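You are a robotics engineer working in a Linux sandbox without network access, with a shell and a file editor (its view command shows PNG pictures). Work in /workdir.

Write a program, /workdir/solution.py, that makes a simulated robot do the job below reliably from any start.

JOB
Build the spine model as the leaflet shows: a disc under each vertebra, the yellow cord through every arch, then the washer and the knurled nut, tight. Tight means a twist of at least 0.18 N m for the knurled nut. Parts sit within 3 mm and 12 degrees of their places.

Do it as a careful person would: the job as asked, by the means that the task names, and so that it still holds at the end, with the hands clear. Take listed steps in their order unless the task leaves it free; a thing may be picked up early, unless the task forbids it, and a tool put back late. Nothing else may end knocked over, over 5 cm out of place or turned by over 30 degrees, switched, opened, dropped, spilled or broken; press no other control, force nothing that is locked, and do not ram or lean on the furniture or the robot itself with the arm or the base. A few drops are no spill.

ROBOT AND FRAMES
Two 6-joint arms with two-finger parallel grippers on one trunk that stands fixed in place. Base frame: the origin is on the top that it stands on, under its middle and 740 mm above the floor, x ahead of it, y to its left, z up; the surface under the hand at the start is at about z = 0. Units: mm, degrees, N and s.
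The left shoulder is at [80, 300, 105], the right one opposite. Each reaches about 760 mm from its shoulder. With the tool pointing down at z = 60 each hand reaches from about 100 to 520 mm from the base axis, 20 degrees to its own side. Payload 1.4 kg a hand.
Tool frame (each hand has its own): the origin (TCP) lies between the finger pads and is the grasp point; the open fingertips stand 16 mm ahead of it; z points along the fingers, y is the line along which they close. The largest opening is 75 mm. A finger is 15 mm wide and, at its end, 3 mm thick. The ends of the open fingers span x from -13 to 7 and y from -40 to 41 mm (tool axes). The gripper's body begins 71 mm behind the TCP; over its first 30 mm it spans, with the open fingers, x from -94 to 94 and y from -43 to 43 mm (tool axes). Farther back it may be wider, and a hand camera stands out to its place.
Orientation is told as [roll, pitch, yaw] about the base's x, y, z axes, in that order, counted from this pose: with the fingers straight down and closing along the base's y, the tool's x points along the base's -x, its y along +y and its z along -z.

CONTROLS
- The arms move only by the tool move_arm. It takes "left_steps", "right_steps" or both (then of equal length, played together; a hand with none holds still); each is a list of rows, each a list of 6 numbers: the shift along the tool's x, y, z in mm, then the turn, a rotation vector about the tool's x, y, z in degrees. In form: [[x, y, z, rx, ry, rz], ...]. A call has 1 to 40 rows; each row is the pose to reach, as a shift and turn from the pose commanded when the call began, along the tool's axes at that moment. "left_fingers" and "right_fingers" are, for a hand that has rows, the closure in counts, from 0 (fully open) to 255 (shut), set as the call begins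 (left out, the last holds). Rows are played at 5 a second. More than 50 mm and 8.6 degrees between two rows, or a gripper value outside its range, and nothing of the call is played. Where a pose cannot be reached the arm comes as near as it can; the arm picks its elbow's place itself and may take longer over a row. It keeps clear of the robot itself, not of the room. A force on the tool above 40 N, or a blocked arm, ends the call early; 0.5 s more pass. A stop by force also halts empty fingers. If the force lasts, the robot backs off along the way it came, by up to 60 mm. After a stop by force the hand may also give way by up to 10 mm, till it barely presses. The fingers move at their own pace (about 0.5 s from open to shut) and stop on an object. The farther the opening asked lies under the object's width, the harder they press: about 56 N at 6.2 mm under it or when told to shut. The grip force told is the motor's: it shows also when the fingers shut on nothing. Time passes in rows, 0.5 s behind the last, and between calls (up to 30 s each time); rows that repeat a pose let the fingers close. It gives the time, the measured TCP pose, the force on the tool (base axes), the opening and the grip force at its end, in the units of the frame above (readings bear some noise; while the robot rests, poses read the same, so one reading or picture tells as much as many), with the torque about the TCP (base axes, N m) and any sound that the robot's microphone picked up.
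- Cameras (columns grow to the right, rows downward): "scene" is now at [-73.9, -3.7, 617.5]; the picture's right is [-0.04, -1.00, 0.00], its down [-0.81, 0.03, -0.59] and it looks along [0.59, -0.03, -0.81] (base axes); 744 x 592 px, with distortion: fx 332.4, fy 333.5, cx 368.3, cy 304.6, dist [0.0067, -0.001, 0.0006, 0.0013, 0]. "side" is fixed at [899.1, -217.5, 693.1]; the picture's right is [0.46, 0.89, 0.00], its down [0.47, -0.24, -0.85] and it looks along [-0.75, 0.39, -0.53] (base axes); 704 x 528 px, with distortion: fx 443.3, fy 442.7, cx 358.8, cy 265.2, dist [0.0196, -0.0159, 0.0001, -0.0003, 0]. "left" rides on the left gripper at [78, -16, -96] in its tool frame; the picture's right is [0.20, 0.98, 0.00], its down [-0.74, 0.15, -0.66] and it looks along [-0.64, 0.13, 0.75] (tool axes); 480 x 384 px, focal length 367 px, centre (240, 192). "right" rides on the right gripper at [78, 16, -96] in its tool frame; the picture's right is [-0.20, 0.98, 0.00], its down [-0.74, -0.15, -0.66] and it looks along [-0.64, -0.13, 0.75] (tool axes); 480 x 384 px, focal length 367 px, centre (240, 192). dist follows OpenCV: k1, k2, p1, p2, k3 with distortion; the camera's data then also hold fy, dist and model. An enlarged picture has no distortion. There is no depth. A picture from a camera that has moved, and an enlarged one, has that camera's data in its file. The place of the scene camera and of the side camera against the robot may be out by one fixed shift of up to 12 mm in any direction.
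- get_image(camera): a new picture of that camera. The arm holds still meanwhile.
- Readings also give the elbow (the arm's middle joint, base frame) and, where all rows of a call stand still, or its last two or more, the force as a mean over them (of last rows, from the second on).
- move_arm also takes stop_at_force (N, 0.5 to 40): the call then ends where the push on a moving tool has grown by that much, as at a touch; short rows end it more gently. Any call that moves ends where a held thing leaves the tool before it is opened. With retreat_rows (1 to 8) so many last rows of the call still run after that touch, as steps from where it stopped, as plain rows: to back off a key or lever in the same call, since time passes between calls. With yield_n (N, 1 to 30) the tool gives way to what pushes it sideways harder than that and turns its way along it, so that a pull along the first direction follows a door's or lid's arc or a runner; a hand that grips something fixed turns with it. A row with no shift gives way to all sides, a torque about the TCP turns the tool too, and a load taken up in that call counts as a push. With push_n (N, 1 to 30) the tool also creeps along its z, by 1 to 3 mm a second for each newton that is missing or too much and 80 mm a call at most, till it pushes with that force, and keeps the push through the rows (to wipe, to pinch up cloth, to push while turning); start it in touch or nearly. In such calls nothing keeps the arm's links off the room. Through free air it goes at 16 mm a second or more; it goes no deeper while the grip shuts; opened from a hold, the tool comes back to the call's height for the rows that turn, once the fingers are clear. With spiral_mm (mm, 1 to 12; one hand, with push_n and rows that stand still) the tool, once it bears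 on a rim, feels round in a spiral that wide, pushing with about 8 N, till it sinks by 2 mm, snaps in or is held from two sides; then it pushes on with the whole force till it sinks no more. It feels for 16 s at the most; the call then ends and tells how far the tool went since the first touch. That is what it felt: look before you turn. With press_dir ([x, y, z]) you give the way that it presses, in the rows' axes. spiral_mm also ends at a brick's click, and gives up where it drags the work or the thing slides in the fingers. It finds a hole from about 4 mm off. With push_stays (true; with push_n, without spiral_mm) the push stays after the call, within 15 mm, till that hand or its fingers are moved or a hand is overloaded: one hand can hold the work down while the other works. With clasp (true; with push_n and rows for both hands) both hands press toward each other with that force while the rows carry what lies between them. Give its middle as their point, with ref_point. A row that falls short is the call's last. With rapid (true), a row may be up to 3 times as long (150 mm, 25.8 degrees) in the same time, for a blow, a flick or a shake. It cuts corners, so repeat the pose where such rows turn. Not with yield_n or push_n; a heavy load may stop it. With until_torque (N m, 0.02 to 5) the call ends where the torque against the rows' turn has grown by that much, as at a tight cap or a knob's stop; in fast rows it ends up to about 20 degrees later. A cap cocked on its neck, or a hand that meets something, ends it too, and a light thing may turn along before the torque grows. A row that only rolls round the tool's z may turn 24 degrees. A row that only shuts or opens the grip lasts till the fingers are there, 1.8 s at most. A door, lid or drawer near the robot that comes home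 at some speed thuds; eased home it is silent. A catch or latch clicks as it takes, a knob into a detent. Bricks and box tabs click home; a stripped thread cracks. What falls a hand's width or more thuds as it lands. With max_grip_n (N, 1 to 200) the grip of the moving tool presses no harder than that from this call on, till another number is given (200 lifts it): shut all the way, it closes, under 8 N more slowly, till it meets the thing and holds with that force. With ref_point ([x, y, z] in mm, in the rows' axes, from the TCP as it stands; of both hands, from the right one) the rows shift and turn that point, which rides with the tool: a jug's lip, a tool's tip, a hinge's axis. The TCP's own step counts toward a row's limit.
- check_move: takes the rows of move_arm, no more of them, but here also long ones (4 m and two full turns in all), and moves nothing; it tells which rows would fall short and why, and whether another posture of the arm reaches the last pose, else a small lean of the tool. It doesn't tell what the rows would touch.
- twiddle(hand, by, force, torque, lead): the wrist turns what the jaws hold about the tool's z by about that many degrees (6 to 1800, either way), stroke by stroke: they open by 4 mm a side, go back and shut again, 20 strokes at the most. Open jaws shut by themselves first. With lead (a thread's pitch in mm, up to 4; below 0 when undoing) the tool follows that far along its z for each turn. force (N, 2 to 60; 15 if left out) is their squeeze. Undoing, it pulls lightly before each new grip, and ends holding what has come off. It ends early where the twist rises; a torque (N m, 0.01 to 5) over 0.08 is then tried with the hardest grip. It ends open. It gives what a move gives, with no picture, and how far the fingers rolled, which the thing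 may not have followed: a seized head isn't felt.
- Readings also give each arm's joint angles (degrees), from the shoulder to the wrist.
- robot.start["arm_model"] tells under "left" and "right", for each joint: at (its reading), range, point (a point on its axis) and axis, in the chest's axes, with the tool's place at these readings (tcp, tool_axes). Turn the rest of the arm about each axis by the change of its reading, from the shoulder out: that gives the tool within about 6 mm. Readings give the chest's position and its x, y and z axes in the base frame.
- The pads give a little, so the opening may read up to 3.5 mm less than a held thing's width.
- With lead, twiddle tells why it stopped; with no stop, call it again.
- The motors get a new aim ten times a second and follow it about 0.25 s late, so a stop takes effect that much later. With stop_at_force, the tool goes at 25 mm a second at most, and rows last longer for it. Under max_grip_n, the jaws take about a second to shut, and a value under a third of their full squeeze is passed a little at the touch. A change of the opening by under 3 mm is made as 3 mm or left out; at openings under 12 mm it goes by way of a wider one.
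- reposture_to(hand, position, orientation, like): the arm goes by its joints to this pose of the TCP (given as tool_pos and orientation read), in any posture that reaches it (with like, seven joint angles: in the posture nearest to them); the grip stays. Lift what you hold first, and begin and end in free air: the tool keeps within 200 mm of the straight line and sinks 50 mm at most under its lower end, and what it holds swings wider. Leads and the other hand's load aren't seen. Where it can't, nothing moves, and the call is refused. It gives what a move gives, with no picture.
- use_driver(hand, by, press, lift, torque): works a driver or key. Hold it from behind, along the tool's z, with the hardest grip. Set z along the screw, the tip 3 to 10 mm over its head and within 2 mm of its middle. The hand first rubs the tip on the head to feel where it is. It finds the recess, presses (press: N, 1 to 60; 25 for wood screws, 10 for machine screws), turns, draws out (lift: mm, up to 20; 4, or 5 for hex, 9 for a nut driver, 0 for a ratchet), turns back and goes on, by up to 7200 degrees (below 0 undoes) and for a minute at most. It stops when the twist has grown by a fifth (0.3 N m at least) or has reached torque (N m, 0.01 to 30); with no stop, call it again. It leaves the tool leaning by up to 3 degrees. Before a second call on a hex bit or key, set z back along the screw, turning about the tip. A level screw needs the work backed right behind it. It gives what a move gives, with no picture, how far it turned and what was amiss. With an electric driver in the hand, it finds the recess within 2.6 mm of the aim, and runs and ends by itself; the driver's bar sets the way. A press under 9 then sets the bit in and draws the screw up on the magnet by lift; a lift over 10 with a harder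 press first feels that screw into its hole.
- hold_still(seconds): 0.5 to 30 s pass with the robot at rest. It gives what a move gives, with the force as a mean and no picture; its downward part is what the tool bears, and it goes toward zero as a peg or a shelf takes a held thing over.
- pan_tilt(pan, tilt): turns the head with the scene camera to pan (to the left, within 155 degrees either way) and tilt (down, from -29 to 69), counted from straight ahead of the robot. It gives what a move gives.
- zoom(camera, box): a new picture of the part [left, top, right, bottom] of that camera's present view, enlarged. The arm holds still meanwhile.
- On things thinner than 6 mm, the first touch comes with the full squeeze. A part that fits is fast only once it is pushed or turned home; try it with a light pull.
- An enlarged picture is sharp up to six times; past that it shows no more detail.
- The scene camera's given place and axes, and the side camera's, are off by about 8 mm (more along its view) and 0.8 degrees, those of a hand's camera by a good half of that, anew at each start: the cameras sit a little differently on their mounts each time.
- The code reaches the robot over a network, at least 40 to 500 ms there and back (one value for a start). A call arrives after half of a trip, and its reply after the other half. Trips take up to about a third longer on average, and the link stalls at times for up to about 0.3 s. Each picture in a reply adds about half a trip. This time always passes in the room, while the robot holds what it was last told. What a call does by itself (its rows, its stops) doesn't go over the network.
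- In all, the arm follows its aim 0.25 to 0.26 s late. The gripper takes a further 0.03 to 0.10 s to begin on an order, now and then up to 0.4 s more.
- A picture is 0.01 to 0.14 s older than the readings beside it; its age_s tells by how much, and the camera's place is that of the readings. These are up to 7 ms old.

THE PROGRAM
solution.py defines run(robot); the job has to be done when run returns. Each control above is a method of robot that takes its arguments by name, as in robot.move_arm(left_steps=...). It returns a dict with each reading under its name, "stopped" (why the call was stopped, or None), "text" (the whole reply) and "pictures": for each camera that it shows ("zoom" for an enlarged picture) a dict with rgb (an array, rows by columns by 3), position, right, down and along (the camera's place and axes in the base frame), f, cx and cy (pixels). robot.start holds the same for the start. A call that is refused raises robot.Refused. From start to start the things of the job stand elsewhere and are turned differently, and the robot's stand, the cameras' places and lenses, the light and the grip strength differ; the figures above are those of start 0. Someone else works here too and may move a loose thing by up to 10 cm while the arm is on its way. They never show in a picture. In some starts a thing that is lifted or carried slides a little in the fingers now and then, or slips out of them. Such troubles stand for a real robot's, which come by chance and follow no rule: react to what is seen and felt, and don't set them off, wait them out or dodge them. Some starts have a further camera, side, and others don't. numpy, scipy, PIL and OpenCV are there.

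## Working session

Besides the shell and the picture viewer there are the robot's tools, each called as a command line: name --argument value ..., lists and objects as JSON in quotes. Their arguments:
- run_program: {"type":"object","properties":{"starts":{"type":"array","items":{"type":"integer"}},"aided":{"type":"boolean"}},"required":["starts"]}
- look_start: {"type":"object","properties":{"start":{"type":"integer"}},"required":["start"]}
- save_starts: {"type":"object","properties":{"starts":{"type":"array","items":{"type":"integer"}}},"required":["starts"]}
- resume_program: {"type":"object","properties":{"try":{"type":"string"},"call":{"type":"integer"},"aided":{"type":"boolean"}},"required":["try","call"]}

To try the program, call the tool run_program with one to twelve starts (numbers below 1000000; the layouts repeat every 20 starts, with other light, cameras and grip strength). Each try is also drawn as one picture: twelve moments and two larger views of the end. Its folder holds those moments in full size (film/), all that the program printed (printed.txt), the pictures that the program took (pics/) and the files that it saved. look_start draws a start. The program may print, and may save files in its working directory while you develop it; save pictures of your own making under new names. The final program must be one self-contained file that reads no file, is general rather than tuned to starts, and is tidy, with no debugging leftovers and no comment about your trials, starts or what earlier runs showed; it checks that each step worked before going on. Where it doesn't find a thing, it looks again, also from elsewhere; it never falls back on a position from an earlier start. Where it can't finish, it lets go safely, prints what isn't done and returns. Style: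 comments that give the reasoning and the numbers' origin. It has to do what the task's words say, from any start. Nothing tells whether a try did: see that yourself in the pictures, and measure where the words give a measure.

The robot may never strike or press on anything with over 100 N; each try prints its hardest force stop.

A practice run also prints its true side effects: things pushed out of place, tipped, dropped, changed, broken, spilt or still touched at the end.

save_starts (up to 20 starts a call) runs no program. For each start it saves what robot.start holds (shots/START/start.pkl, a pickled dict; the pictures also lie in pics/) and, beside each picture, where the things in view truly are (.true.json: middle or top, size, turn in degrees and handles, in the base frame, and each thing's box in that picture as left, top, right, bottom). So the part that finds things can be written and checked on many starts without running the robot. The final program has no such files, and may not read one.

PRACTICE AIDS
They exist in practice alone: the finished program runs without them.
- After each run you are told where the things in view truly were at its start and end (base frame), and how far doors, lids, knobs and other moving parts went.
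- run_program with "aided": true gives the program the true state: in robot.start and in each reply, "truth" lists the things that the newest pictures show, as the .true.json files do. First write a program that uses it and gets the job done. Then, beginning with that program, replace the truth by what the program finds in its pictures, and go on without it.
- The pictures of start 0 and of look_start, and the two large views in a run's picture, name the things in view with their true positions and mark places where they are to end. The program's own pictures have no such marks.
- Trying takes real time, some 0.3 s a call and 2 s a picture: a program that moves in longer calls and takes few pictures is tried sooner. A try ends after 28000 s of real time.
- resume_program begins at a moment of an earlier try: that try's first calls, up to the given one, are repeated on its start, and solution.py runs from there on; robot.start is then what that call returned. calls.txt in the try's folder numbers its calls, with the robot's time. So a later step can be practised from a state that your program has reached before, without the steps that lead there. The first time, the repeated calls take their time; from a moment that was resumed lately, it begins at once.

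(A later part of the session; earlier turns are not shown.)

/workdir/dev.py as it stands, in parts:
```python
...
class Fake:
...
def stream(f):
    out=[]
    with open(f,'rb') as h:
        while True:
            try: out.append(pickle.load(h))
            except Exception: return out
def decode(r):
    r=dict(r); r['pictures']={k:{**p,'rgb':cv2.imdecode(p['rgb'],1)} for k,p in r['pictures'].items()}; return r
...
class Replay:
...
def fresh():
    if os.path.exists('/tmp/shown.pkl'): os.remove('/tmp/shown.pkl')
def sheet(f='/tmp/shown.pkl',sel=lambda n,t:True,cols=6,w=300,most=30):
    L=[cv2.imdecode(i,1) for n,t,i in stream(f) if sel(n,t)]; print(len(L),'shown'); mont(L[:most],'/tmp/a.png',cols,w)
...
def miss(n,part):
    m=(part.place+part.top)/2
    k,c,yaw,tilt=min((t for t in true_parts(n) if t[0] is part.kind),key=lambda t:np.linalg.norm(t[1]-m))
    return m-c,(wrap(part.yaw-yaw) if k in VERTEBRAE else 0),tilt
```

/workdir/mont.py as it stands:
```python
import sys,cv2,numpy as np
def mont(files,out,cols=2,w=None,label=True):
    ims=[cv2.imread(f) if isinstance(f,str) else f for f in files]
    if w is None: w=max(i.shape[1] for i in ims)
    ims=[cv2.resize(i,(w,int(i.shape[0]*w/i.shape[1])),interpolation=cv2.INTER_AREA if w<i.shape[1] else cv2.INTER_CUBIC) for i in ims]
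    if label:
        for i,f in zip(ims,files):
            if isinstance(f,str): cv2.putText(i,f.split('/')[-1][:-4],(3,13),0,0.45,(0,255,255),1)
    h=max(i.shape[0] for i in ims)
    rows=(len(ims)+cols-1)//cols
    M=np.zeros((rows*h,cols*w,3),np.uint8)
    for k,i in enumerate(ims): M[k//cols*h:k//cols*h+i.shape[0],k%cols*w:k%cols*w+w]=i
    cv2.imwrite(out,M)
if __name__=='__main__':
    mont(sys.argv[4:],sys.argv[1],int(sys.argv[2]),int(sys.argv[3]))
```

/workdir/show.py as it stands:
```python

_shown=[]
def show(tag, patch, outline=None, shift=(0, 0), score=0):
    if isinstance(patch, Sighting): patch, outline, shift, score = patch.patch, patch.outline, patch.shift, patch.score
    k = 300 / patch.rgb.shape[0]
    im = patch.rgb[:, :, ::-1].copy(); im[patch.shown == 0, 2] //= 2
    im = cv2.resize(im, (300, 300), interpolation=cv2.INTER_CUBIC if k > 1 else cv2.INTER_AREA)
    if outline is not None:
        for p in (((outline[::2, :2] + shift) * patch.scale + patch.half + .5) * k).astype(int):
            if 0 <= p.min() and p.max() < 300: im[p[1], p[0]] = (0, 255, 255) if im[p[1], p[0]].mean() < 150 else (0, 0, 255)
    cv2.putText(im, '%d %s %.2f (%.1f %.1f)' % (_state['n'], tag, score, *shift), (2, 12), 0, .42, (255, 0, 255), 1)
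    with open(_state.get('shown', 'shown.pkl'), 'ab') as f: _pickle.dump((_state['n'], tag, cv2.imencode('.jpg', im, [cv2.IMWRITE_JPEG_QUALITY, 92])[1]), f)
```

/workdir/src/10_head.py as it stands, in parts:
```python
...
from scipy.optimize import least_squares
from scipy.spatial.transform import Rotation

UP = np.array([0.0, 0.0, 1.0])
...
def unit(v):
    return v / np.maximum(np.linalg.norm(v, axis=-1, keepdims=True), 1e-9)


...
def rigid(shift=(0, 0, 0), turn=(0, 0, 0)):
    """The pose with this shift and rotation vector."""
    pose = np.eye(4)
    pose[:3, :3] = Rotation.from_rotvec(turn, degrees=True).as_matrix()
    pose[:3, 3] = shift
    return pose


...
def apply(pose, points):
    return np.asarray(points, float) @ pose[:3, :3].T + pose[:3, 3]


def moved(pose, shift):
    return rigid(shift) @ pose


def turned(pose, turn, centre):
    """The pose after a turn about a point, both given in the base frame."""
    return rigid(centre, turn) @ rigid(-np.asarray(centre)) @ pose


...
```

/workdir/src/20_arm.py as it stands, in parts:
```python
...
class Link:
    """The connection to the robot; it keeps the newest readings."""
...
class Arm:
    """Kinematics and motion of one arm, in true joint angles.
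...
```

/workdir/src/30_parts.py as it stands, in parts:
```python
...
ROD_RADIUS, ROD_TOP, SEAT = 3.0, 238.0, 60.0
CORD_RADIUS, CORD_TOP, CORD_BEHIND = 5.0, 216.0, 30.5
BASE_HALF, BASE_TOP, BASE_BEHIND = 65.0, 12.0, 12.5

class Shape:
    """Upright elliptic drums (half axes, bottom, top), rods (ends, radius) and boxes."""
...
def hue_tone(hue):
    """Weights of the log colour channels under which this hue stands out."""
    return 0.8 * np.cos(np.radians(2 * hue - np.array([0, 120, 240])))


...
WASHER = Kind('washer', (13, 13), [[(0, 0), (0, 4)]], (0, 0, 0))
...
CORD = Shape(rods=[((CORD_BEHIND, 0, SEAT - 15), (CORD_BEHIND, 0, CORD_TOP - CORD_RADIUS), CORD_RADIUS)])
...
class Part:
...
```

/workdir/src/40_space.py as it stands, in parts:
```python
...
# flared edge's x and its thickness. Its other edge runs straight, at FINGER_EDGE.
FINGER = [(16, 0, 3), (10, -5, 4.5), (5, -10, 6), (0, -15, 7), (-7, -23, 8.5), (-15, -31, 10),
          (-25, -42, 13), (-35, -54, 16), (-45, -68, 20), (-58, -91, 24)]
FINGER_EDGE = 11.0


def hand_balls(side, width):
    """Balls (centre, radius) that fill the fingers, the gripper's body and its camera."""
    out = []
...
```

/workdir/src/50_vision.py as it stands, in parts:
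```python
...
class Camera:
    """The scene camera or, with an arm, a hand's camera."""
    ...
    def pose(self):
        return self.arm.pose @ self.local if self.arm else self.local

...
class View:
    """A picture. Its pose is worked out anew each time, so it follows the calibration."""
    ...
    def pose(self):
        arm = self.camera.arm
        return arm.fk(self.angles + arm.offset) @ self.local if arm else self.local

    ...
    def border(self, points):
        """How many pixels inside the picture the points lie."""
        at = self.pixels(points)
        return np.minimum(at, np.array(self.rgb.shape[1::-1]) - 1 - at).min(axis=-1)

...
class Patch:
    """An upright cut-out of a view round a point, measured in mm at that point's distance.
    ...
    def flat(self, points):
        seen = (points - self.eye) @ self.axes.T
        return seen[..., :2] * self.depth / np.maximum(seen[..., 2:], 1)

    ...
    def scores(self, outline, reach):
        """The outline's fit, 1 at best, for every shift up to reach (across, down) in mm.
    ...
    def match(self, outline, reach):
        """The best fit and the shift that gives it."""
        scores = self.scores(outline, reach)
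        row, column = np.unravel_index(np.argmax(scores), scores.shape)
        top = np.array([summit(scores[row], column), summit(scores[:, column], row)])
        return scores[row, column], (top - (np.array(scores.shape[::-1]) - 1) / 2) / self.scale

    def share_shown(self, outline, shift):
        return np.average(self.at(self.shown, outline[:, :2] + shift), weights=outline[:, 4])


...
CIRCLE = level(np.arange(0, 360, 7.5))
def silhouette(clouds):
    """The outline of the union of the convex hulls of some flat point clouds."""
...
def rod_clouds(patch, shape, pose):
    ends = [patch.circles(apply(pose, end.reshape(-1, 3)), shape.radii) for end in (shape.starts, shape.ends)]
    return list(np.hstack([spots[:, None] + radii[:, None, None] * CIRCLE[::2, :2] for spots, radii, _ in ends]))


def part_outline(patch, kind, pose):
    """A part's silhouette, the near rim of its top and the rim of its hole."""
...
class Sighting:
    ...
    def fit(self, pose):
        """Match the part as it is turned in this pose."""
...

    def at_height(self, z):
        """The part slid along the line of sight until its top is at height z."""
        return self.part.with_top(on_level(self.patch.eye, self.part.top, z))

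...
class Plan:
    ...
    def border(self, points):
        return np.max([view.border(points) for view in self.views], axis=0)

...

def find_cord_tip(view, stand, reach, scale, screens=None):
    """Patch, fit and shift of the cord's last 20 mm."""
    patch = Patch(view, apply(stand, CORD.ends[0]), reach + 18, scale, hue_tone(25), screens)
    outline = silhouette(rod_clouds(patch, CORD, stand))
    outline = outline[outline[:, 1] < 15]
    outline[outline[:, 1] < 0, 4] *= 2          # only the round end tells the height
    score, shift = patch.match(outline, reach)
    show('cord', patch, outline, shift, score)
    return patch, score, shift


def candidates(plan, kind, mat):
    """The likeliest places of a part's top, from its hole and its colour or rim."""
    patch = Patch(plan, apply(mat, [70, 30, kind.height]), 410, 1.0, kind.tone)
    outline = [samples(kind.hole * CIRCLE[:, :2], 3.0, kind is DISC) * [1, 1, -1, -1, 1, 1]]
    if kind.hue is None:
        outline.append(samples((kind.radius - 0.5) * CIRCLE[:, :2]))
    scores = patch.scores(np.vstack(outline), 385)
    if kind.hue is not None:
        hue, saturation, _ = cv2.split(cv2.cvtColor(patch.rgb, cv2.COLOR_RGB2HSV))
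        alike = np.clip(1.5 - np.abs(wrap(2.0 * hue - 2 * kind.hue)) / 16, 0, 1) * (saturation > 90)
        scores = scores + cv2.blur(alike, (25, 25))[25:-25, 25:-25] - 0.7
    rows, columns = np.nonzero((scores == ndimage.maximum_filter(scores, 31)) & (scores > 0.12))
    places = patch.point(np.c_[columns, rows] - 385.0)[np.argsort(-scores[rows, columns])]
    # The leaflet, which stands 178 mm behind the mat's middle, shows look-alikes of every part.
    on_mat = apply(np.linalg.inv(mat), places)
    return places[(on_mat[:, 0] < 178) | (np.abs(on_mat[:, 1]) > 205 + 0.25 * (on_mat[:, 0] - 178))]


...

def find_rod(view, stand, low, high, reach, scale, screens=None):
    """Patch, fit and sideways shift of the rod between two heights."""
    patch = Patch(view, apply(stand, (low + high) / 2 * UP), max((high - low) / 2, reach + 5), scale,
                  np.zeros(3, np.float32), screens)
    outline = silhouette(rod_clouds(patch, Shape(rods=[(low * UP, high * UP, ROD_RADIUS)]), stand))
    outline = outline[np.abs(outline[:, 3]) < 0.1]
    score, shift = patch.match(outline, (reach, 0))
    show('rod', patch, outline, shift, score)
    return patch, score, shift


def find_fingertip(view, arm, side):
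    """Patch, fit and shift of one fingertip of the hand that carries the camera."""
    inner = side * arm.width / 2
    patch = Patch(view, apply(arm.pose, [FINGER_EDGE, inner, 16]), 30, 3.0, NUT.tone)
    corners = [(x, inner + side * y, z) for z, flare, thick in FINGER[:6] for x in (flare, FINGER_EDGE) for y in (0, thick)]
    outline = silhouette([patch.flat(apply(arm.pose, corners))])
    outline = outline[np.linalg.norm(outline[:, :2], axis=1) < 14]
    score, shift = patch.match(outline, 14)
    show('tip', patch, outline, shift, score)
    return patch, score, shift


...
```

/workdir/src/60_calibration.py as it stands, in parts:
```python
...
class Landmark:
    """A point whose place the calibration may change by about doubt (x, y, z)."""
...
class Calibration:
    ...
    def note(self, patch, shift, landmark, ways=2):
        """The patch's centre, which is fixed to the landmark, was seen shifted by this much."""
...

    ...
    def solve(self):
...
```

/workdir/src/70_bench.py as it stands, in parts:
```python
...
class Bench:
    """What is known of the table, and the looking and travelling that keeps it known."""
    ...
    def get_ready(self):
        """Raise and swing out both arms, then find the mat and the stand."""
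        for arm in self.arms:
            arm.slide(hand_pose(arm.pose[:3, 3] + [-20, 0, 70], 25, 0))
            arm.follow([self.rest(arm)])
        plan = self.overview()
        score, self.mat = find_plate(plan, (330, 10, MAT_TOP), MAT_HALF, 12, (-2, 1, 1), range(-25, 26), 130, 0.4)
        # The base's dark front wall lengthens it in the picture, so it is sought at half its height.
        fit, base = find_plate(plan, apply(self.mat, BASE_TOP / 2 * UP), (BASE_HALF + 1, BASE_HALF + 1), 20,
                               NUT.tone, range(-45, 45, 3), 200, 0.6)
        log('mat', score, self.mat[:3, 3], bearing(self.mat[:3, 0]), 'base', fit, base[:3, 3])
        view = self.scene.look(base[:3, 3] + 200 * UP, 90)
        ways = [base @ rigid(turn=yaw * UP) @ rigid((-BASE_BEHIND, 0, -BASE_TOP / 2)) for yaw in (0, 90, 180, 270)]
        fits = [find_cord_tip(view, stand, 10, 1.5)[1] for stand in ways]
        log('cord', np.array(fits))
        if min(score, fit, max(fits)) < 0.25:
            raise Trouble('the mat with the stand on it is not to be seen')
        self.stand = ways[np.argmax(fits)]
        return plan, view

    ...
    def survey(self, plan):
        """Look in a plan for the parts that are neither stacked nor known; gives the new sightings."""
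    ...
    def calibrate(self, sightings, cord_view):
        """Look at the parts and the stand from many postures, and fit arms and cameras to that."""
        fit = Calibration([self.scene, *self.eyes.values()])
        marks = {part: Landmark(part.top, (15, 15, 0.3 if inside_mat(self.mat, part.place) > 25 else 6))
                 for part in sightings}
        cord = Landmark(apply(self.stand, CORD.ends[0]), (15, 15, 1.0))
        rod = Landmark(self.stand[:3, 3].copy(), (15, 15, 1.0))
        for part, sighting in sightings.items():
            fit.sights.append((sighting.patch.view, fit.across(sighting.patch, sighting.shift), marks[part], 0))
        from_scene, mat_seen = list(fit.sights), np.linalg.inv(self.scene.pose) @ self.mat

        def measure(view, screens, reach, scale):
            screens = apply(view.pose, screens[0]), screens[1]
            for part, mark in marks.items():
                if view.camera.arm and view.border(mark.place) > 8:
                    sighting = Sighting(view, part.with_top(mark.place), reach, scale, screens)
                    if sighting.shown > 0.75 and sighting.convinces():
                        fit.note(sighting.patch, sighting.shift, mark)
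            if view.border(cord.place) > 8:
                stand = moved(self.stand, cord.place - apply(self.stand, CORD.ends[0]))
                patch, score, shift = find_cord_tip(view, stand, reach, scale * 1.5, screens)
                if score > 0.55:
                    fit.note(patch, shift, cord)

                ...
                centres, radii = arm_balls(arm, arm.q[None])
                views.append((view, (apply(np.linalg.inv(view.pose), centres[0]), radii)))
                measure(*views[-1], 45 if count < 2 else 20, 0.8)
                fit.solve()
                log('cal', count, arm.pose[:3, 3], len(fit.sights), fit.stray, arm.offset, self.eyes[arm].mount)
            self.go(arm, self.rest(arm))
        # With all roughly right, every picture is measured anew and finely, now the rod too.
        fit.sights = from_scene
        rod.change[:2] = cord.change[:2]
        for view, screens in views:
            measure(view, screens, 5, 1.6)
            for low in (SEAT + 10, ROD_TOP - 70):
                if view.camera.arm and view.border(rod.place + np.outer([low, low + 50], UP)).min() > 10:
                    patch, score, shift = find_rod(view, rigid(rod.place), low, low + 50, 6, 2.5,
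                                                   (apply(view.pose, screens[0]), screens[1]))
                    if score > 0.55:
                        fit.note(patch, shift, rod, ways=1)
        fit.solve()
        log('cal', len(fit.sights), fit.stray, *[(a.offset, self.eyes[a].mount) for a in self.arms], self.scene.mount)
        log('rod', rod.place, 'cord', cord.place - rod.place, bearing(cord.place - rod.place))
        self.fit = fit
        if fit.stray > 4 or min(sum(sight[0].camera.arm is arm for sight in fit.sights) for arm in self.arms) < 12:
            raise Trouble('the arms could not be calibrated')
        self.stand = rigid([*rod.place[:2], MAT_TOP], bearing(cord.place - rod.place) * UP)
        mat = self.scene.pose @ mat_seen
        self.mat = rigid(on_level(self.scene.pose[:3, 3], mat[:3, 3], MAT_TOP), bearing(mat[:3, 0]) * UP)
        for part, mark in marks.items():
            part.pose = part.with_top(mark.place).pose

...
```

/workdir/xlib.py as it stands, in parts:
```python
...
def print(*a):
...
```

View /workdir/start0/pics/000_scene.png

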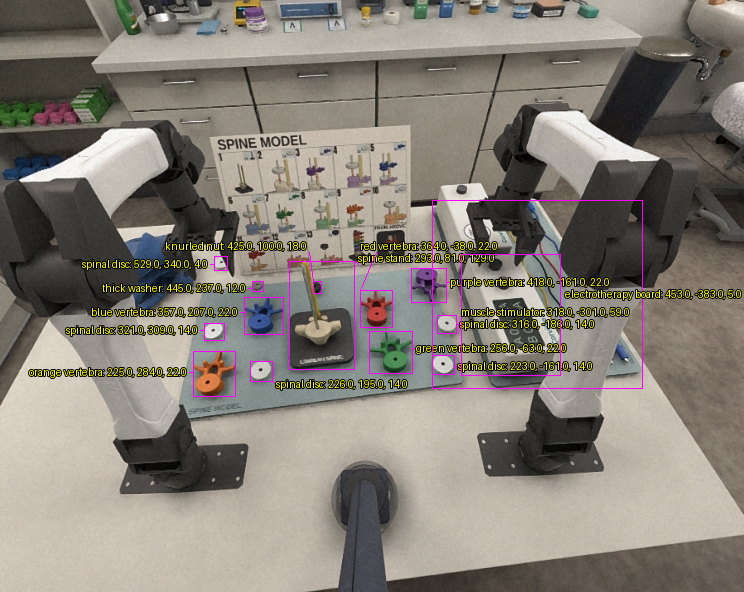

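View /workdir/start0/pics/000_side.png

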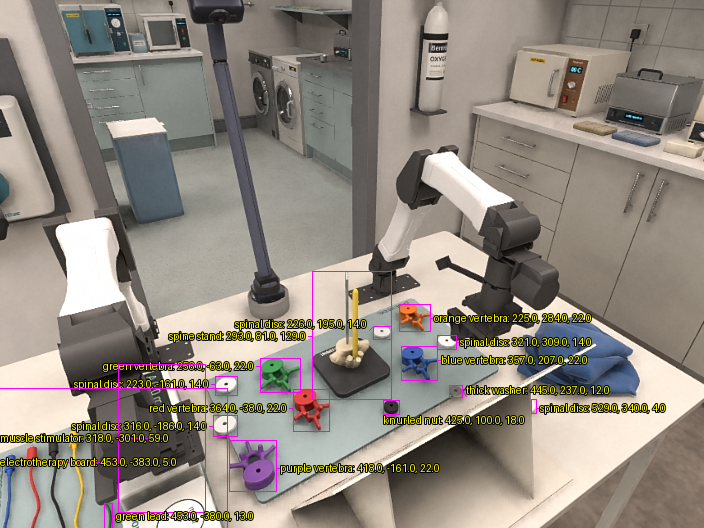

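```bash
cd /workdir && python3 - <<'E'
import re
s=open('src/50_vision.py').read()
s=s.replace('''    def share_shown(self, outline, shift):''','''    def adjust(self, outline_of, doubts):
        """The values (mm or degrees, each about 0) that lay an outline finely on the edges near it."""
        outline = outline_of(np.zeros(len(doubts)))
        outline = outline[self.at(self.shown, outline[:, :2]) > 0]
        if len(outline) < 8:
            return np.zeros(len(doubts))
        spots, normals = outline[:, :2], outline[:, 2:4]
        rates = []
        for change in np.eye(len(doubts)):
            other = outline_of(change)[:, :4]
            other = other[cKDTree(other * [1, 1, 3, 3]).query(outline[:, :4] * [1, 1, 3, 3])[1]]
            rates.append(((other[:, :2] - spots) * unit(normals + other[:, 2:])).sum(axis=1))
        rates = np.clip(np.transpose(rates), -1.3, 1.3)
        ticks = np.arange(-25, 26) / 10
        at = ((spots[:, None] + ticks[:, None] * normals[:, None]) * self.scale + self.half).astype(np.float32)
        across = cv2.remap(cv2.GaussianBlur(self.rgb.astype(np.float32), (0, 0), 0.7), at, None, cv2.INTER_CUBIC)
        steep = (np.gradient(across, 0.1 * self.scale, axis=1) ** 2).mean(axis=2) + 1e-3
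        values = np.zeros(len(doubts))
        for window in np.geomspace(1.0, 0.9 / self.scale, 14):
            pull = steep * np.exp(-0.5 * ((ticks - (rates @ values)[:, None]) / window) ** 2) + 1e-12
            # An edge counts in full from about three grey levels a pixel, and is good to 0.3 mm.
            weight = outline[:, 4] * pull.max(axis=1) / (pull.max(axis=1) + 9) / 0.3 ** 2
            values = np.linalg.solve(rates.T * weight @ rates + np.diag(1 / np.square(doubts)),
                                     rates.T * weight @ (pull @ ticks / pull.sum(axis=1)))
        return values

    def locate(self, outline, reach):
        """The best fit of a rigid outline, and its finely adjusted shift."""
        score, shift = self.match(outline, reach)
        doubts = np.clip(np.broadcast_to(reach, 2), 1e-3, 1)
        return score, shift + self.adjust(lambda more: outline + np.r_[shift + more, 0, 0, 0, 0], doubts)

    def share_shown(self, outline, shift):''')
s=s.replace('''    corners = [(x, inner + side * y, z) for z, flare, thick in FINGER[:6] for x in (flare, FINGER_EDGE) for y in (0, thick)]
    outline = silhouette([patch.flat(apply(arm.pose, corners))])
    outline = outline[np.linalg.norm(outline[:, :2], axis=1) < 14]
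    score, shift = patch.match(outline, 14)''','''    outline = silhouette([patch.flat(apply(arm.pose, FINGERTIP * [1, side, 1] + [FINGER_EDGE, inner, 16]))])
    outline = outline[np.linalg.norm(outline[:, :2], axis=1) < 14]
    score, shift = patch.locate(outline, 14)''')
open('src/50_vision.py','w').write(s)
s=open('src/40_space.py').read()
s=s.replace('''FINGER_EDGE = 11.0
''','''FINGER_EDGE = 11.0
# The hull of its last 36 mm as its own camera shows it, from the inner corner at that edge.
FINGERTIP = np.array([(-1.3, 0, 0), (0, 0, -1.3), (0, 2.5, 0), (-11, 0, 0), (-11, 2.5, 0), (0, -0.5, -16),
                      (0, 5.5, -16), (0, -1, -36), (0, 8.9, -36), (-41, -1, -36)])
''')
open('src/40_space.py','w').write(s)
s=open('src/10_head.py').read()
s=s.replace("from scipy.spatial.transform","from scipy.spatial import cKDTree\nfrom scipy.spatial.transform")
open('src/10_head.py','w').write(s)
E
cat > /tmp/t1.py <<'E'
import sys; sys.path.insert(0,'/workdir')
from dev import *
fresh()
R={'left':[],'right':[]}
for n in range(20):
    link=Link(Fake(n))
    for name in R:
        arm=Arm(link,name); cam=Camera(link,name,arm); v=View(cam,link.robot.start['pictures'][name])
        A=[];b=[];sc=[]
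        for side in (-1,1):
            p,s,sh=find_fingertip(v,arm,side); sc.append(s)
            A+=list(p.axes[:2]@arm.pose[:3,:3]); b+=list(sh)
        x,res,*_=np.linalg.lstsq(np.array(A),np.array(b),rcond=None)
        if min(sc)>0.5 and res[0]<4: R[name].append(x)
for k,v in R.items(): print(k,len(v),np.mean(v,0),np.std(v,0))
sheet(most=12)
E
python3 /tmp/t1.py
```

```text
left 17 [-3.34 -0.59 -1.61] [4.02 3.24 3.19]
right 19 [-4.06 -1.1  -0.02] [3.92 2.18 3.53]
80 shown
```

```bash
cd /workdir && python3 - <<'E'
s=open('src/40_space.py').read()
s=s.replace('''FINGER = [(16, 0, 3), (10, -5, 4.5), (5, -10, 6), (0, -15, 7), (-7, -23, 8.5), (-15, -31, 10),
          (-25, -42, 13), (-35, -54, 16), (-45, -68, 20), (-58, -91, 24)]
FINGER_EDGE = 11.0''','''FINGER = [(16, -4, 3), (10, -9, 4.5), (5, -13, 5.5), (0, -17, 6.5), (-7, -23, 8), (-15, -31, 10),
          (-25, -42, 13), (-35, -54, 16), (-45, -68, 20), (-58, -91, 24)]
FINGER_EDGE = 7.0''')
open('src/40_space.py','w').write(s)
s=open('src/50_vision.py').read()
s=s.replace('''    def at_height(self, z):''','''    def sharpen(self, depth=5.0, axes=(), turn=4.0):
        """Fit finely; the distance, told by the apparent size, and the turns may change by about so much."""
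        start = self.part

        def changed(values):
            pose = turned(start.pose, values[3:] @ np.reshape(axes, (-1, 3)), start.top)
            return moved(pose, values[:2] @ self.patch.axes[:2] + values[2] * unit(start.top - self.patch.eye))

        values = self.patch.adjust(lambda v: part_outline(self.patch, self.kind, changed(v)),
                                   [1, 1, depth] + [turn] * len(axes))
        self.part = Part(self.kind, changed(values))
        self.shift = self.patch.flat(self.part.top)
        self.outline = part_outline(self.patch, self.kind, self.part.pose) - np.r_[self.shift, 0, 0, 0, 0]
        return self

    def at_height(self, z):''')
open('src/50_vision.py','w').write(s)
E
cat > /tmp/t2.py <<'E'
import sys; sys.path.insert(0,'/workdir')
from dev import *
C=stream('/workdir/runs/011_start3/replay.pkl')
ims=[]
for n in (12,13,15,23,25,33,35,58):
    r=decode(C[n][2]); 
    for k,p in r['pictures'].items(): ims.append(p['rgb'][:,:,::-1] if n<14 else p['rgb'][::-1,::-1,::-1])
mont(ims[1:7],'/tmp/a.png',3,480)
E
python3 /tmp/t2.py
```

```text
(no output)
```

View /tmp/a.png

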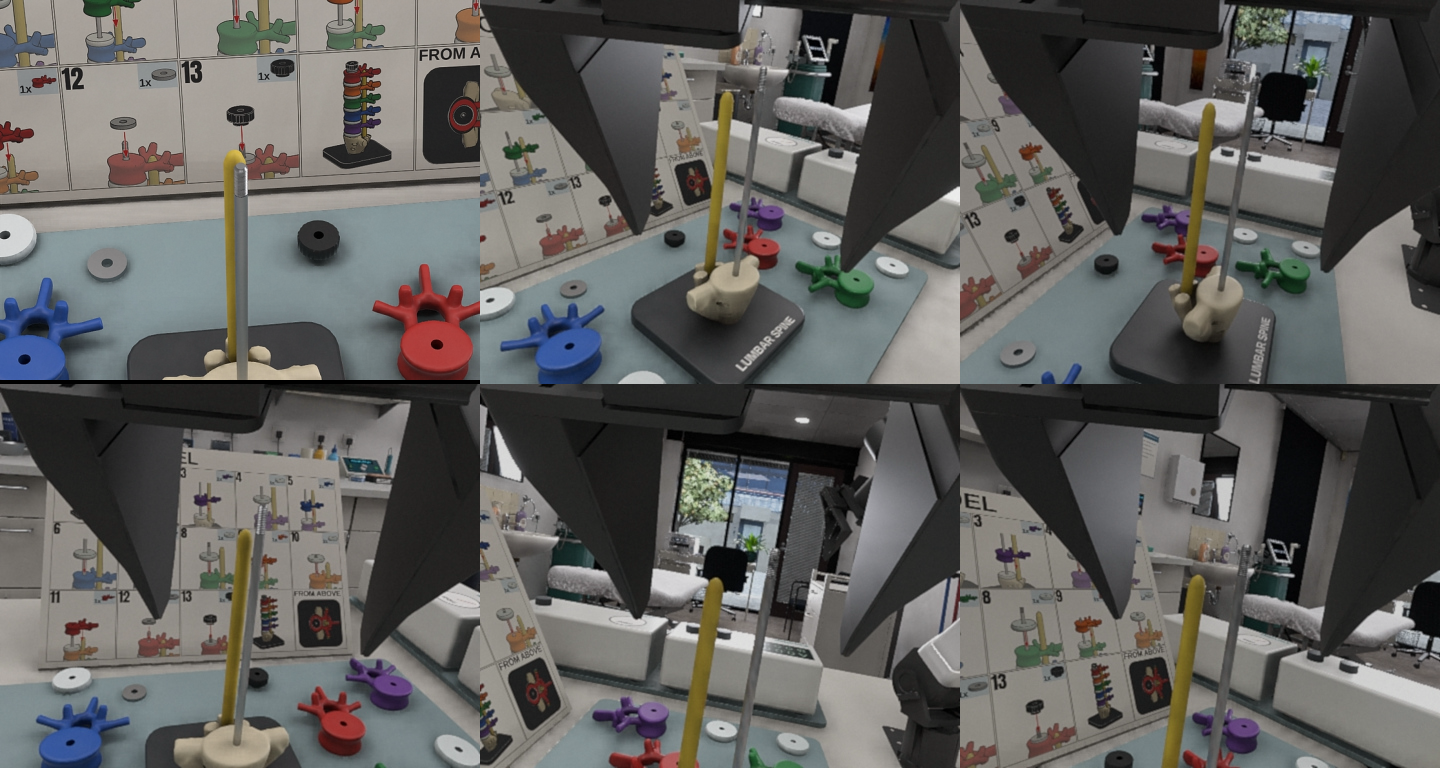

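```bash
cd /workdir && python3 - <<'E'
s=open('src/50_vision.py').read()
a=s.index('def find_cord_tip'); b=s.index('def candidates')
s=s[:a]+'''def find_cord_tip(view, tip, reach, scale, screens=None):
    """Patch, fit and shift of the cord's last 25 mm; it tapers over the last 9."""
    patch = Patch(view, tip, reach + 28, scale, hue_tone(25), screens)
    rings = [(np.cos(a), 9 * np.sin(a) - 9) for a in np.linspace(0, np.pi / 2, 8)] + [(1, -60)]
    outline = silhouette([patch.flat(np.vstack([tip + r * CORD_RADIUS * CIRCLE + z * UP for r, z in rings]))])
    outline = outline[outline[:, 1] < 22]
    outline[outline[:, 1] < 5, 4] *= 2          # only the end tells the height
    score, shift = patch.locate(outline, reach)
    show('cord', patch, outline, shift, score)
    return patch, score, shift


'''+s[b:]
a=s.index('def find_rod'); b=s.index('def find_fingertip')
s=s[:a]+'''def rod_patch(view, foot, low, high, reach, scale, screens=None):
    """Patch and outline of the rod between two heights."""
    patch = Patch(view, foot + (low + high) / 2 * UP, max((high - low) / 2, reach + 5), scale, WASHER.tone, screens)
    outline = silhouette(rod_clouds(patch, Shape(rods=[(low * UP, high * UP, ROD_RADIUS)]), rigid(foot)))
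    return patch, outline[np.abs(outline[:, 3]) < 0.1]


def find_rod(cuts, near, reach):
    """The place on which several patches of the rod agree; one alone is easily misled by the cord."""
    ticks = np.arange(-reach, reach, 0.2)
    shifts = np.array([(x, y, 0) for x in ticks for y in ticks])
    total = 0
    for patch, outline in cuts:
        fits = patch.scores(outline, (reach, 0))[0]
        total += np.interp(shifts @ patch.axes[0], (np.arange(len(fits)) - len(fits) // 2) / patch.scale, fits, 0, 0)
    return near + shifts[np.argmax(total)]


'''+s[b:]
open('src/50_vision.py','w').write(s)
s=open('src/30_parts.py').read()
s=s.replace("BASE_HALF, BASE_TOP,","CORD_TIP = np.array([CORD_BEHIND, 0, CORD_TOP])\nBASE_HALF, BASE_TOP,",1)
open('src/30_parts.py','w').write(s)
s=open('src/70_bench.py').read()
s=s.replace("find_cord_tip(view, stand, 10, 1.5)","find_cord_tip(view, apply(stand, CORD_TIP), 10, 1.5)")
s=s.replace("cord = Landmark(apply(self.stand, CORD.ends[0]),","cord = Landmark(apply(self.stand, CORD_TIP),")
s=s.replace('''        rod = Landmark(self.stand[:3, 3].copy(), (15, 15, 1.0))
''','')
s=s.replace('''                stand = moved(self.stand, cord.place - apply(self.stand, CORD.ends[0]))
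                patch, score, shift = find_cord_tip(view, stand, reach, scale * 1.5, screens)''','''                patch, score, shift = find_cord_tip(view, cord.place, reach, scale * 1.5, screens)''')
s=s.replace("fit.note(sighting.patch, sighting.shift, mark)","fit.note(sighting.patch, sighting.sharpen(1.0, [UP]).shift, mark)")
a=s.index("        rod.change[:2] = cord.change[:2]"); b=s.index("        log('cal', len(fit.sights)")
s=s[:a]+'''        for view, screens in views:
            measure(view, screens, 4, 2.0)
        fit.solve()
        near = self.stand[:3, 3] + cord.change * [1, 1, 0]
        cuts = [rod_patch(view, near, low, low + 50, 8, 2.5, (apply(view.pose, screens[0]), screens[1]))
                for view, screens in views[1:] for low in (SEAT + 10, ROD_TOP - 70)
                if view.border(near + np.outer([low, low + 50], UP)).min() > 10]
        rod = Landmark(near, (15, 15, 1.0))
        agreed = find_rod(cuts, near, 8) - near
        for patch, outline in cuts:
            expected = np.array([agreed @ patch.axes[0], 0])
            score, shift = patch.locate(outline + np.r_[expected, 0, 0, 0, 0], (1.6, 0))
            show('rod', patch, outline, expected + shift, score)
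            if score > 0.5:
                fit.note(patch, expected + shift, rod, ways=1)
        fit.solve()
'''+s[b:]
open('src/70_bench.py','w').write(s)
E
cat > /tmp/t3.py <<'E'
import sys; sys.path.insert(0,'/workdir')
from dev import *
fresh()
_l=log
def log(*a):
    if a[0] not in('trim','found') and not (a[0]=='cal' and a[1]<10): _l(*a)
b=Bench(Replay('011_start3')); plan,view=b.get_ready(); b.calibrate(b.survey(plan),view)
for p in b.loose: print(p.kind.name,*miss(3,p))
sheet(sel=lambda n,t:n==63,cols=10,w=160,most=50)
E
time python3 /tmp/t3.py
```

```text
[2] trim left [ 1.06 -1.68 93.4  63.74 90.45  1.19] [ 1. -1.  1. -1.  1.  1.] [ 0.26 -0.81  0.62 -0.96  0.52  0.23] [ 0.06 -0.41  0.22 -0.26  0.02 -0.17]
[3] trim left [-55.13 -33.49 105.14  62.5   89.38  -0.72] [-1. -1.  1. -1. -1. -1.] [-0.03 -0.03 -0.07 -0.21  0.13  0.22] [ 0.13  0.78 -0.68  0.75  0.62  0.72]
[5] trim right [ 1.34 -1.27 91.88 64.85 90.79  1.26] [ 1.   -1.    1.   -1.    1.   -0.03] [-0.03 -1.04  0.86 -0.99  0.18 -0.36] [-0.23 -0.64  0.46 -0.29 -0.32 -0.25]
[6] trim right [-54.96 -33.64 104.91  63.17  89.96   0.03] [-1. -1.  1. -1. -1. -1.] [-0.39 -0.11  0.38 -0.88 -0.66 -0.43] [-0.05  0.93 -0.48  0.1   0.04 -0.03]
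[12] mat 0.58 [315.51  18.45   9.98] 8.00 base 0.58 [305.25  11.65  15.97]
[13] cord [0.71 0.3  0.51 0.2 ]
[13] found purple vertebra 0.67 [ 412.52 -196.26   10.  ] 18.00 0.00
[13] found blue vertebra 0.75 [330.75 144.51  10.  ] -3.00 0.00
[13] found green vertebra 0.72 [ 240.   -142.64   10.  ] 12.00 0.00
[13] found orange vertebra 0.78 [192.47 215.66  10.  ] 0.00 0.00
[13] found red vertebra 0.74 [ 349.24 -108.27   10.  ] 1.50 0.00
[13] found disc 0.92 [ 236.85 -239.68   10.  ] 0.00 0.00
[13] found disc 0.92 [316.88 245.07  10.  ] 0.00 0.00
[13] found disc 0.91 [ 328.06 -224.8    10.  ] 0.00 0.00
[13] found disc 0.91 [271.32 115.2   10.  ] 0.00 0.00
[13] found disc 0.88 [442.65 176.19  10.  ] 0.00 0.00
[13] found nut 0.84 [442.5  -37.14  10.  ] 0.00 0.00
[13] found washer 0.77 [423.21 104.7   10.  ] 0.00 0.00
[14] trim left [ 59.   -24.9  105.41  70.35  94.31   6.58] [1. 1. 1. 1. 1. 1.] [-0.   -0.83  2.6  -0.53  0.08  0.31] [-0.29 -1.61  2.65 -1.68 -0.59 -0.11]
[21] cal 0 [178.1  125.19 206.38] 20 0.16 [-2.16 -0.19  0.96  1.35 -1.91 -2.09] [ 8.7   5.01 -1.72  0.01 -0.06 -0.25]
[22] trim left [ 30.06 -18.23 102.76  74.16  68.98 -41.55] [-1.  1. -1.  1. -1. -1.] [-0.57 -0.4  -0.08  0.28 -0.5  -0.73] [-0.36  0.31 -1.45  0.8  -0.27 -0.88]
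[23] cal 1 [244.2  157.19 205.69] 26 0.12 [-2.82 -0.24  0.57  1.95 -2.57 -2.68] [ 8.5   4.99 -1.65  0.01  0.01 -0.19]
[24] trim left [ 70.82   1.69  78.35  82.73 113.62  50.57] [ 1.  1. -1.  1.  1.  1.] [ 0.25 -2.19  0.59  0.28  0.53  0.41] [ 0.38 -1.78  0.66  0.02  0.54  0.43]
[25] cal 2 [188.02  20.9  232.9 ] 34 0.38 [-1.75 -0.09  0.46  1.86 -2.5  -1.09] [ 7.49  5.14 -1.85  0.08  0.39  0.03]
[26] trim left [ 37.99  -3.32 108.47  71.91  93.69  48.13] [-1.  1.  1. -1.  1.  1.] [-0.18 -3.38  2.85  0.76  0.82  0.51] [ 0.15 -1.33 -0.01  0.93  0.03 -0.1 ]
[27] cal 3 [235.68 133.46 121.63] 39 0.56 [-1.6   0.24 -0.35  2.53 -2.55 -0.48] [ 7.73  5.61 -1.92  0.26  0.29  0.03]
[28] trim left [ 29.51  -0.56 104.92  76.27  90.04 -69.89] [-1.  1. -1.  1. -1. -1.] [-0.31 -3.65  0.83  0.93 -0.18 -1.27] [-0.13 -1.18  0.25  0.29 -0.04 -0.73]
[29] cal 4 [300.15 212.42 126.48] 43 0.59 [-1.71  0.31 -0.42  2.54 -2.51 -0.62] [ 7.99  5.62 -2.22  0.25  0.17  0.05]
[30] trim left [ 34.47 -29.16 123.35  56.87  92.06   4.35] [ 1. -1.  1. -1.  1.  1.] [ 0.21 -3.4   2.87  0.81  0.71 -0.55] [ 0.02 -0.87 -0.15  0.04  0.18 -0.45]
[31] cal 5 [241.46 178.74 146.28] 46 0.65 [-1.7   0.39 -0.49  2.52 -2.48 -0.71] [ 7.89  5.62 -2.19  0.24  0.22  0.02]
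[31] no vantage 6
[32] trim left [ 29.66  -9.01  94.5   66.08  53.61 -45.62] [-1.  1. -1.  1. -1. -1.] [-0.27 -2.77  0.55  1.35  0.14 -2.8 ] [ 0.03 -0.62 -0.21  0.4   0.23 -1.33]
[33] cal 7 [283.72  87.85 230.76] 49 0.60 [-1.6   0.54 -0.56  2.49 -2.4  -0.68] [ 7.85  5.49 -2.73  0.15  0.24  0.02]
[34] trim left [ 52.83 -22.31 106.5   51.53  90.79   2.15] [ 1. -1.  1. -1.  1.  1.] [ 0.05 -3.42  2.89  0.93  1.   -2.28] [-0.18 -0.76  0.11 -0.05  0.19 -1.15]
[35] cal 8 [237.76  66.73 230.74] 50 0.62 [-1.64  0.4  -0.35  2.39 -2.43 -0.71] [ 7.88  5.45 -2.99  0.11  0.23  0.01]
[36] trim left [ 73.64  -7.47  93.06  66.18 126.09  48.64] [ 1.  1. -1.  1.  1.  1.] [ 0.31 -2.31  0.15  2.03  1.59 -2.43] [ 0.26 -0.17 -0.46  0.71  0.59 -0.48]
[37] cal 9 [214.89  24.96 231.16] 51 0.61 [-1.63  0.41 -0.36  2.4  -2.43 -0.71] [ 7.87  5.45 -2.95  0.12  0.24  0.01]
[38] trim left [-54.85 -32.91 105.57  62.27  89.85   0.91] [-1. -1.  1. -1. -1. -1.] [-0.29 -2.62  1.54  2.28  0.86 -3.9 ] [-0.15  0.2  -1.11  0.98  0.15 -0.9 ]
[39] trim right [ 59.5  -21.61 103.91  68.33  93.29   5.96] [1. 1. 1. 1. 1. 1.] [ 0.03 -1.11  3.08 -0.69  0.17  0.09] [ 0.07 -1.87  2.69 -1.29 -0.03 -0.29]
[46] cal 0 [ 178.56 -100.66  212.36] 58 0.56 [ 1.55 -0.25 -0.22  1.29 -0.24 -4.06] [2.57 3.24 1.01 0.02 0.16 0.14]
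[47] trim right [ 36.24 -17.44 101.77  72.73  70.72 -38.34] [-1.  1. -1.  1. -1. -1.] [-1.11 -0.87  0.84  0.05 -1.16 -0.7 ] [-0.77  0.05 -0.89  0.73 -0.49 -0.16]
[48] cal 1 [ 243.37 -133.56  207.9 ] 65 0.64 [ 0.07  0.9  -1.24  1.33 -1.57 -5.61] [2.9  3.67 0.83 0.19 0.04 0.04]
[48] no vantage 2
[49] trim right [39.45  8.4  95.41 73.41 93.4  48.26] [ 1.  1. -1.  1.  1.  1.] [ 0.51 -0.82  0.    0.39  0.43  1.87] [ 0.74  0.05 -0.85  0.36  0.43  1.83]
[50] cal 3 [271.26 -97.02 123.68] 69 0.66 [-0.05  0.61 -1.09  1.47 -1.54 -5.2 ] [2.32 3.81 0.89 0.24 0.29 0.08]
[51] trim right [ 32.45   8.21  95.46  76.3   89.77 -67.88] [-1. -1. -1.  1. -1. -1.] [-0.9  -1.28 -0.73  1.53 -0.65  0.49] [-0.26 -0.38 -0.74  1.14  0.24  0.07]
[52] cal 4 [ 327.72 -175.63  125.77] 73 0.73 [ 0.18  0.29 -0.62  1.14 -1.58 -4.91] [2.84 3.89 0.8  0.28 0.05 0.1 ]
[53] trim right [ 41.34 -29.59 138.97  40.98  95.35   9.26] [ 1. -1.  1. -1.  1.  1.] [ 0.55 -1.51  0.04  2.42  0.96  2.67] [ 0.2  -0.24 -1.58  1.95  0.39  0.77]
[54] cal 5 [ 231.78 -160.3    78.63] 77 0.84 [ 0.17  0.21 -0.34  0.93 -1.55 -4.99] [2.61 3.59 0.46 0.12 0.09 0.29]
[55] trim right [ 22.23 -34.09 133.11  43.03  71.13 -22.05] [ 1.  1.  1. -1.  1. -1.] [ 0.72 -1.75  0.07  2.11  1.84  1.43] [-0.13 -0.58  0.03 -0.    0.62  0.57]
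[56] cal 6 [ 264.71 -175.18  133.17] 82 0.90 [ 0.12  0.14 -0.34  0.94 -1.59 -5.03] [2.61 3.69 0.76 0.19 0.09 0.28]
[57] trim right [ 33.87  -7.63  93.28  64.29  55.1  -44.76] [ 1.  1. -1.  1. -1. -1.] [-0.39 -2.18 -1.5   3.22 -0.44  0.92] [-0.81 -0.52 -0.22  0.95 -0.48 -0.5 ]
[58] cal 7 [280.37 -67.84 231.72] 84 0.82 [ 0.16  0.34 -0.5   1.02 -1.56 -5.01] [2.59 3.49 0.5  0.08 0.09 0.3 ]
[59] trim right [ 56.49 -19.07 103.8   50.88  91.96   2.05] [ 1. -1.  1. -1.  1.  1.] [-0.98 -3.44  1.02  1.8   1.45  2.41] [-0.61 -1.26  1.02 -0.34  0.05 -0.04]
[60] cal 8 [233.79 -44.26 234.14] 85 0.85 [ 0.21  0.5  -0.6   1.07 -1.56 -4.94] [ 2.7   3.31  0.47 -0.    0.06  0.28]
[61] trim right [ 75.38  -3.46  89.1   65.98 126.12  47.65] [ 1.  1. -1.  1.  1.  1.] [-0.77 -2.53 -0.98  3.23  1.96  2.78] [ 0.2  -0.4  -0.    0.55  0.51  0.37]
[62] cal 9 [211.57  -2.82 232.8 ] 85 0.85 [ 0.21  0.5  -0.6   1.07 -1.56 -4.94] [ 2.7   3.3   0.47 -0.    0.06  0.28]
[63] trim right [-54.49 -32.31 105.13  62.63  90.2   -0.11] [-1. -1.  1. -1. -1. -1.] [-2.41 -3.17  0.31  2.57 -0.2   1.32] [-0.51 -0.4  -0.7   0.64 -0.2   0.11]
[63] cal 104 0.97 (array([-1.21,  0.88, -0.75,  2.77, -2.43, -0.65]), array([ 7.62,  5.25, -2.2 ,  0.06,  0.31,  0.04])) (array([ 0.41,  0.54, -0.65,  1.1 , -1.51, -4.81]), array([ 2.85,  3.23,  0.69, -0.02,  0.02,  0.2 ])) [15.94  0.8   8.19 -0.76 -1.07 -0.56]
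[63] rod [278.96   4.69   9.95] cord [ 30.28   4.04 217.02] 7.60
purple vertebra [-4.58  2.71 -0.67] 0.0 0
blue vertebra [-7.18  0.76 -0.51] -1.0 0
green vertebra [-4.24  0.33 -0.04] -1.0 0
orange vertebra [-7.8   0.12 -0.21] 0.0 0
red vertebra [-4.75  1.44 -0.64] -0.5 0
disc [-2.72 -1.87  0.04] 0 0
disc [-7.79  1.83  0.02] 0 0
disc [-3.58  1.79  0.14] 0 0
disc [-6.81  0.95  0.17] 0 0
disc [-7.33  2.35 -0.82] 0 0
nut [-6.16  2.41 -0.86] 0 0
washer [-6.69  1.84 -0.36] 0 0
31 shown
real	0m21.608s
user	0m22.020s
sys	0m0.380s
```

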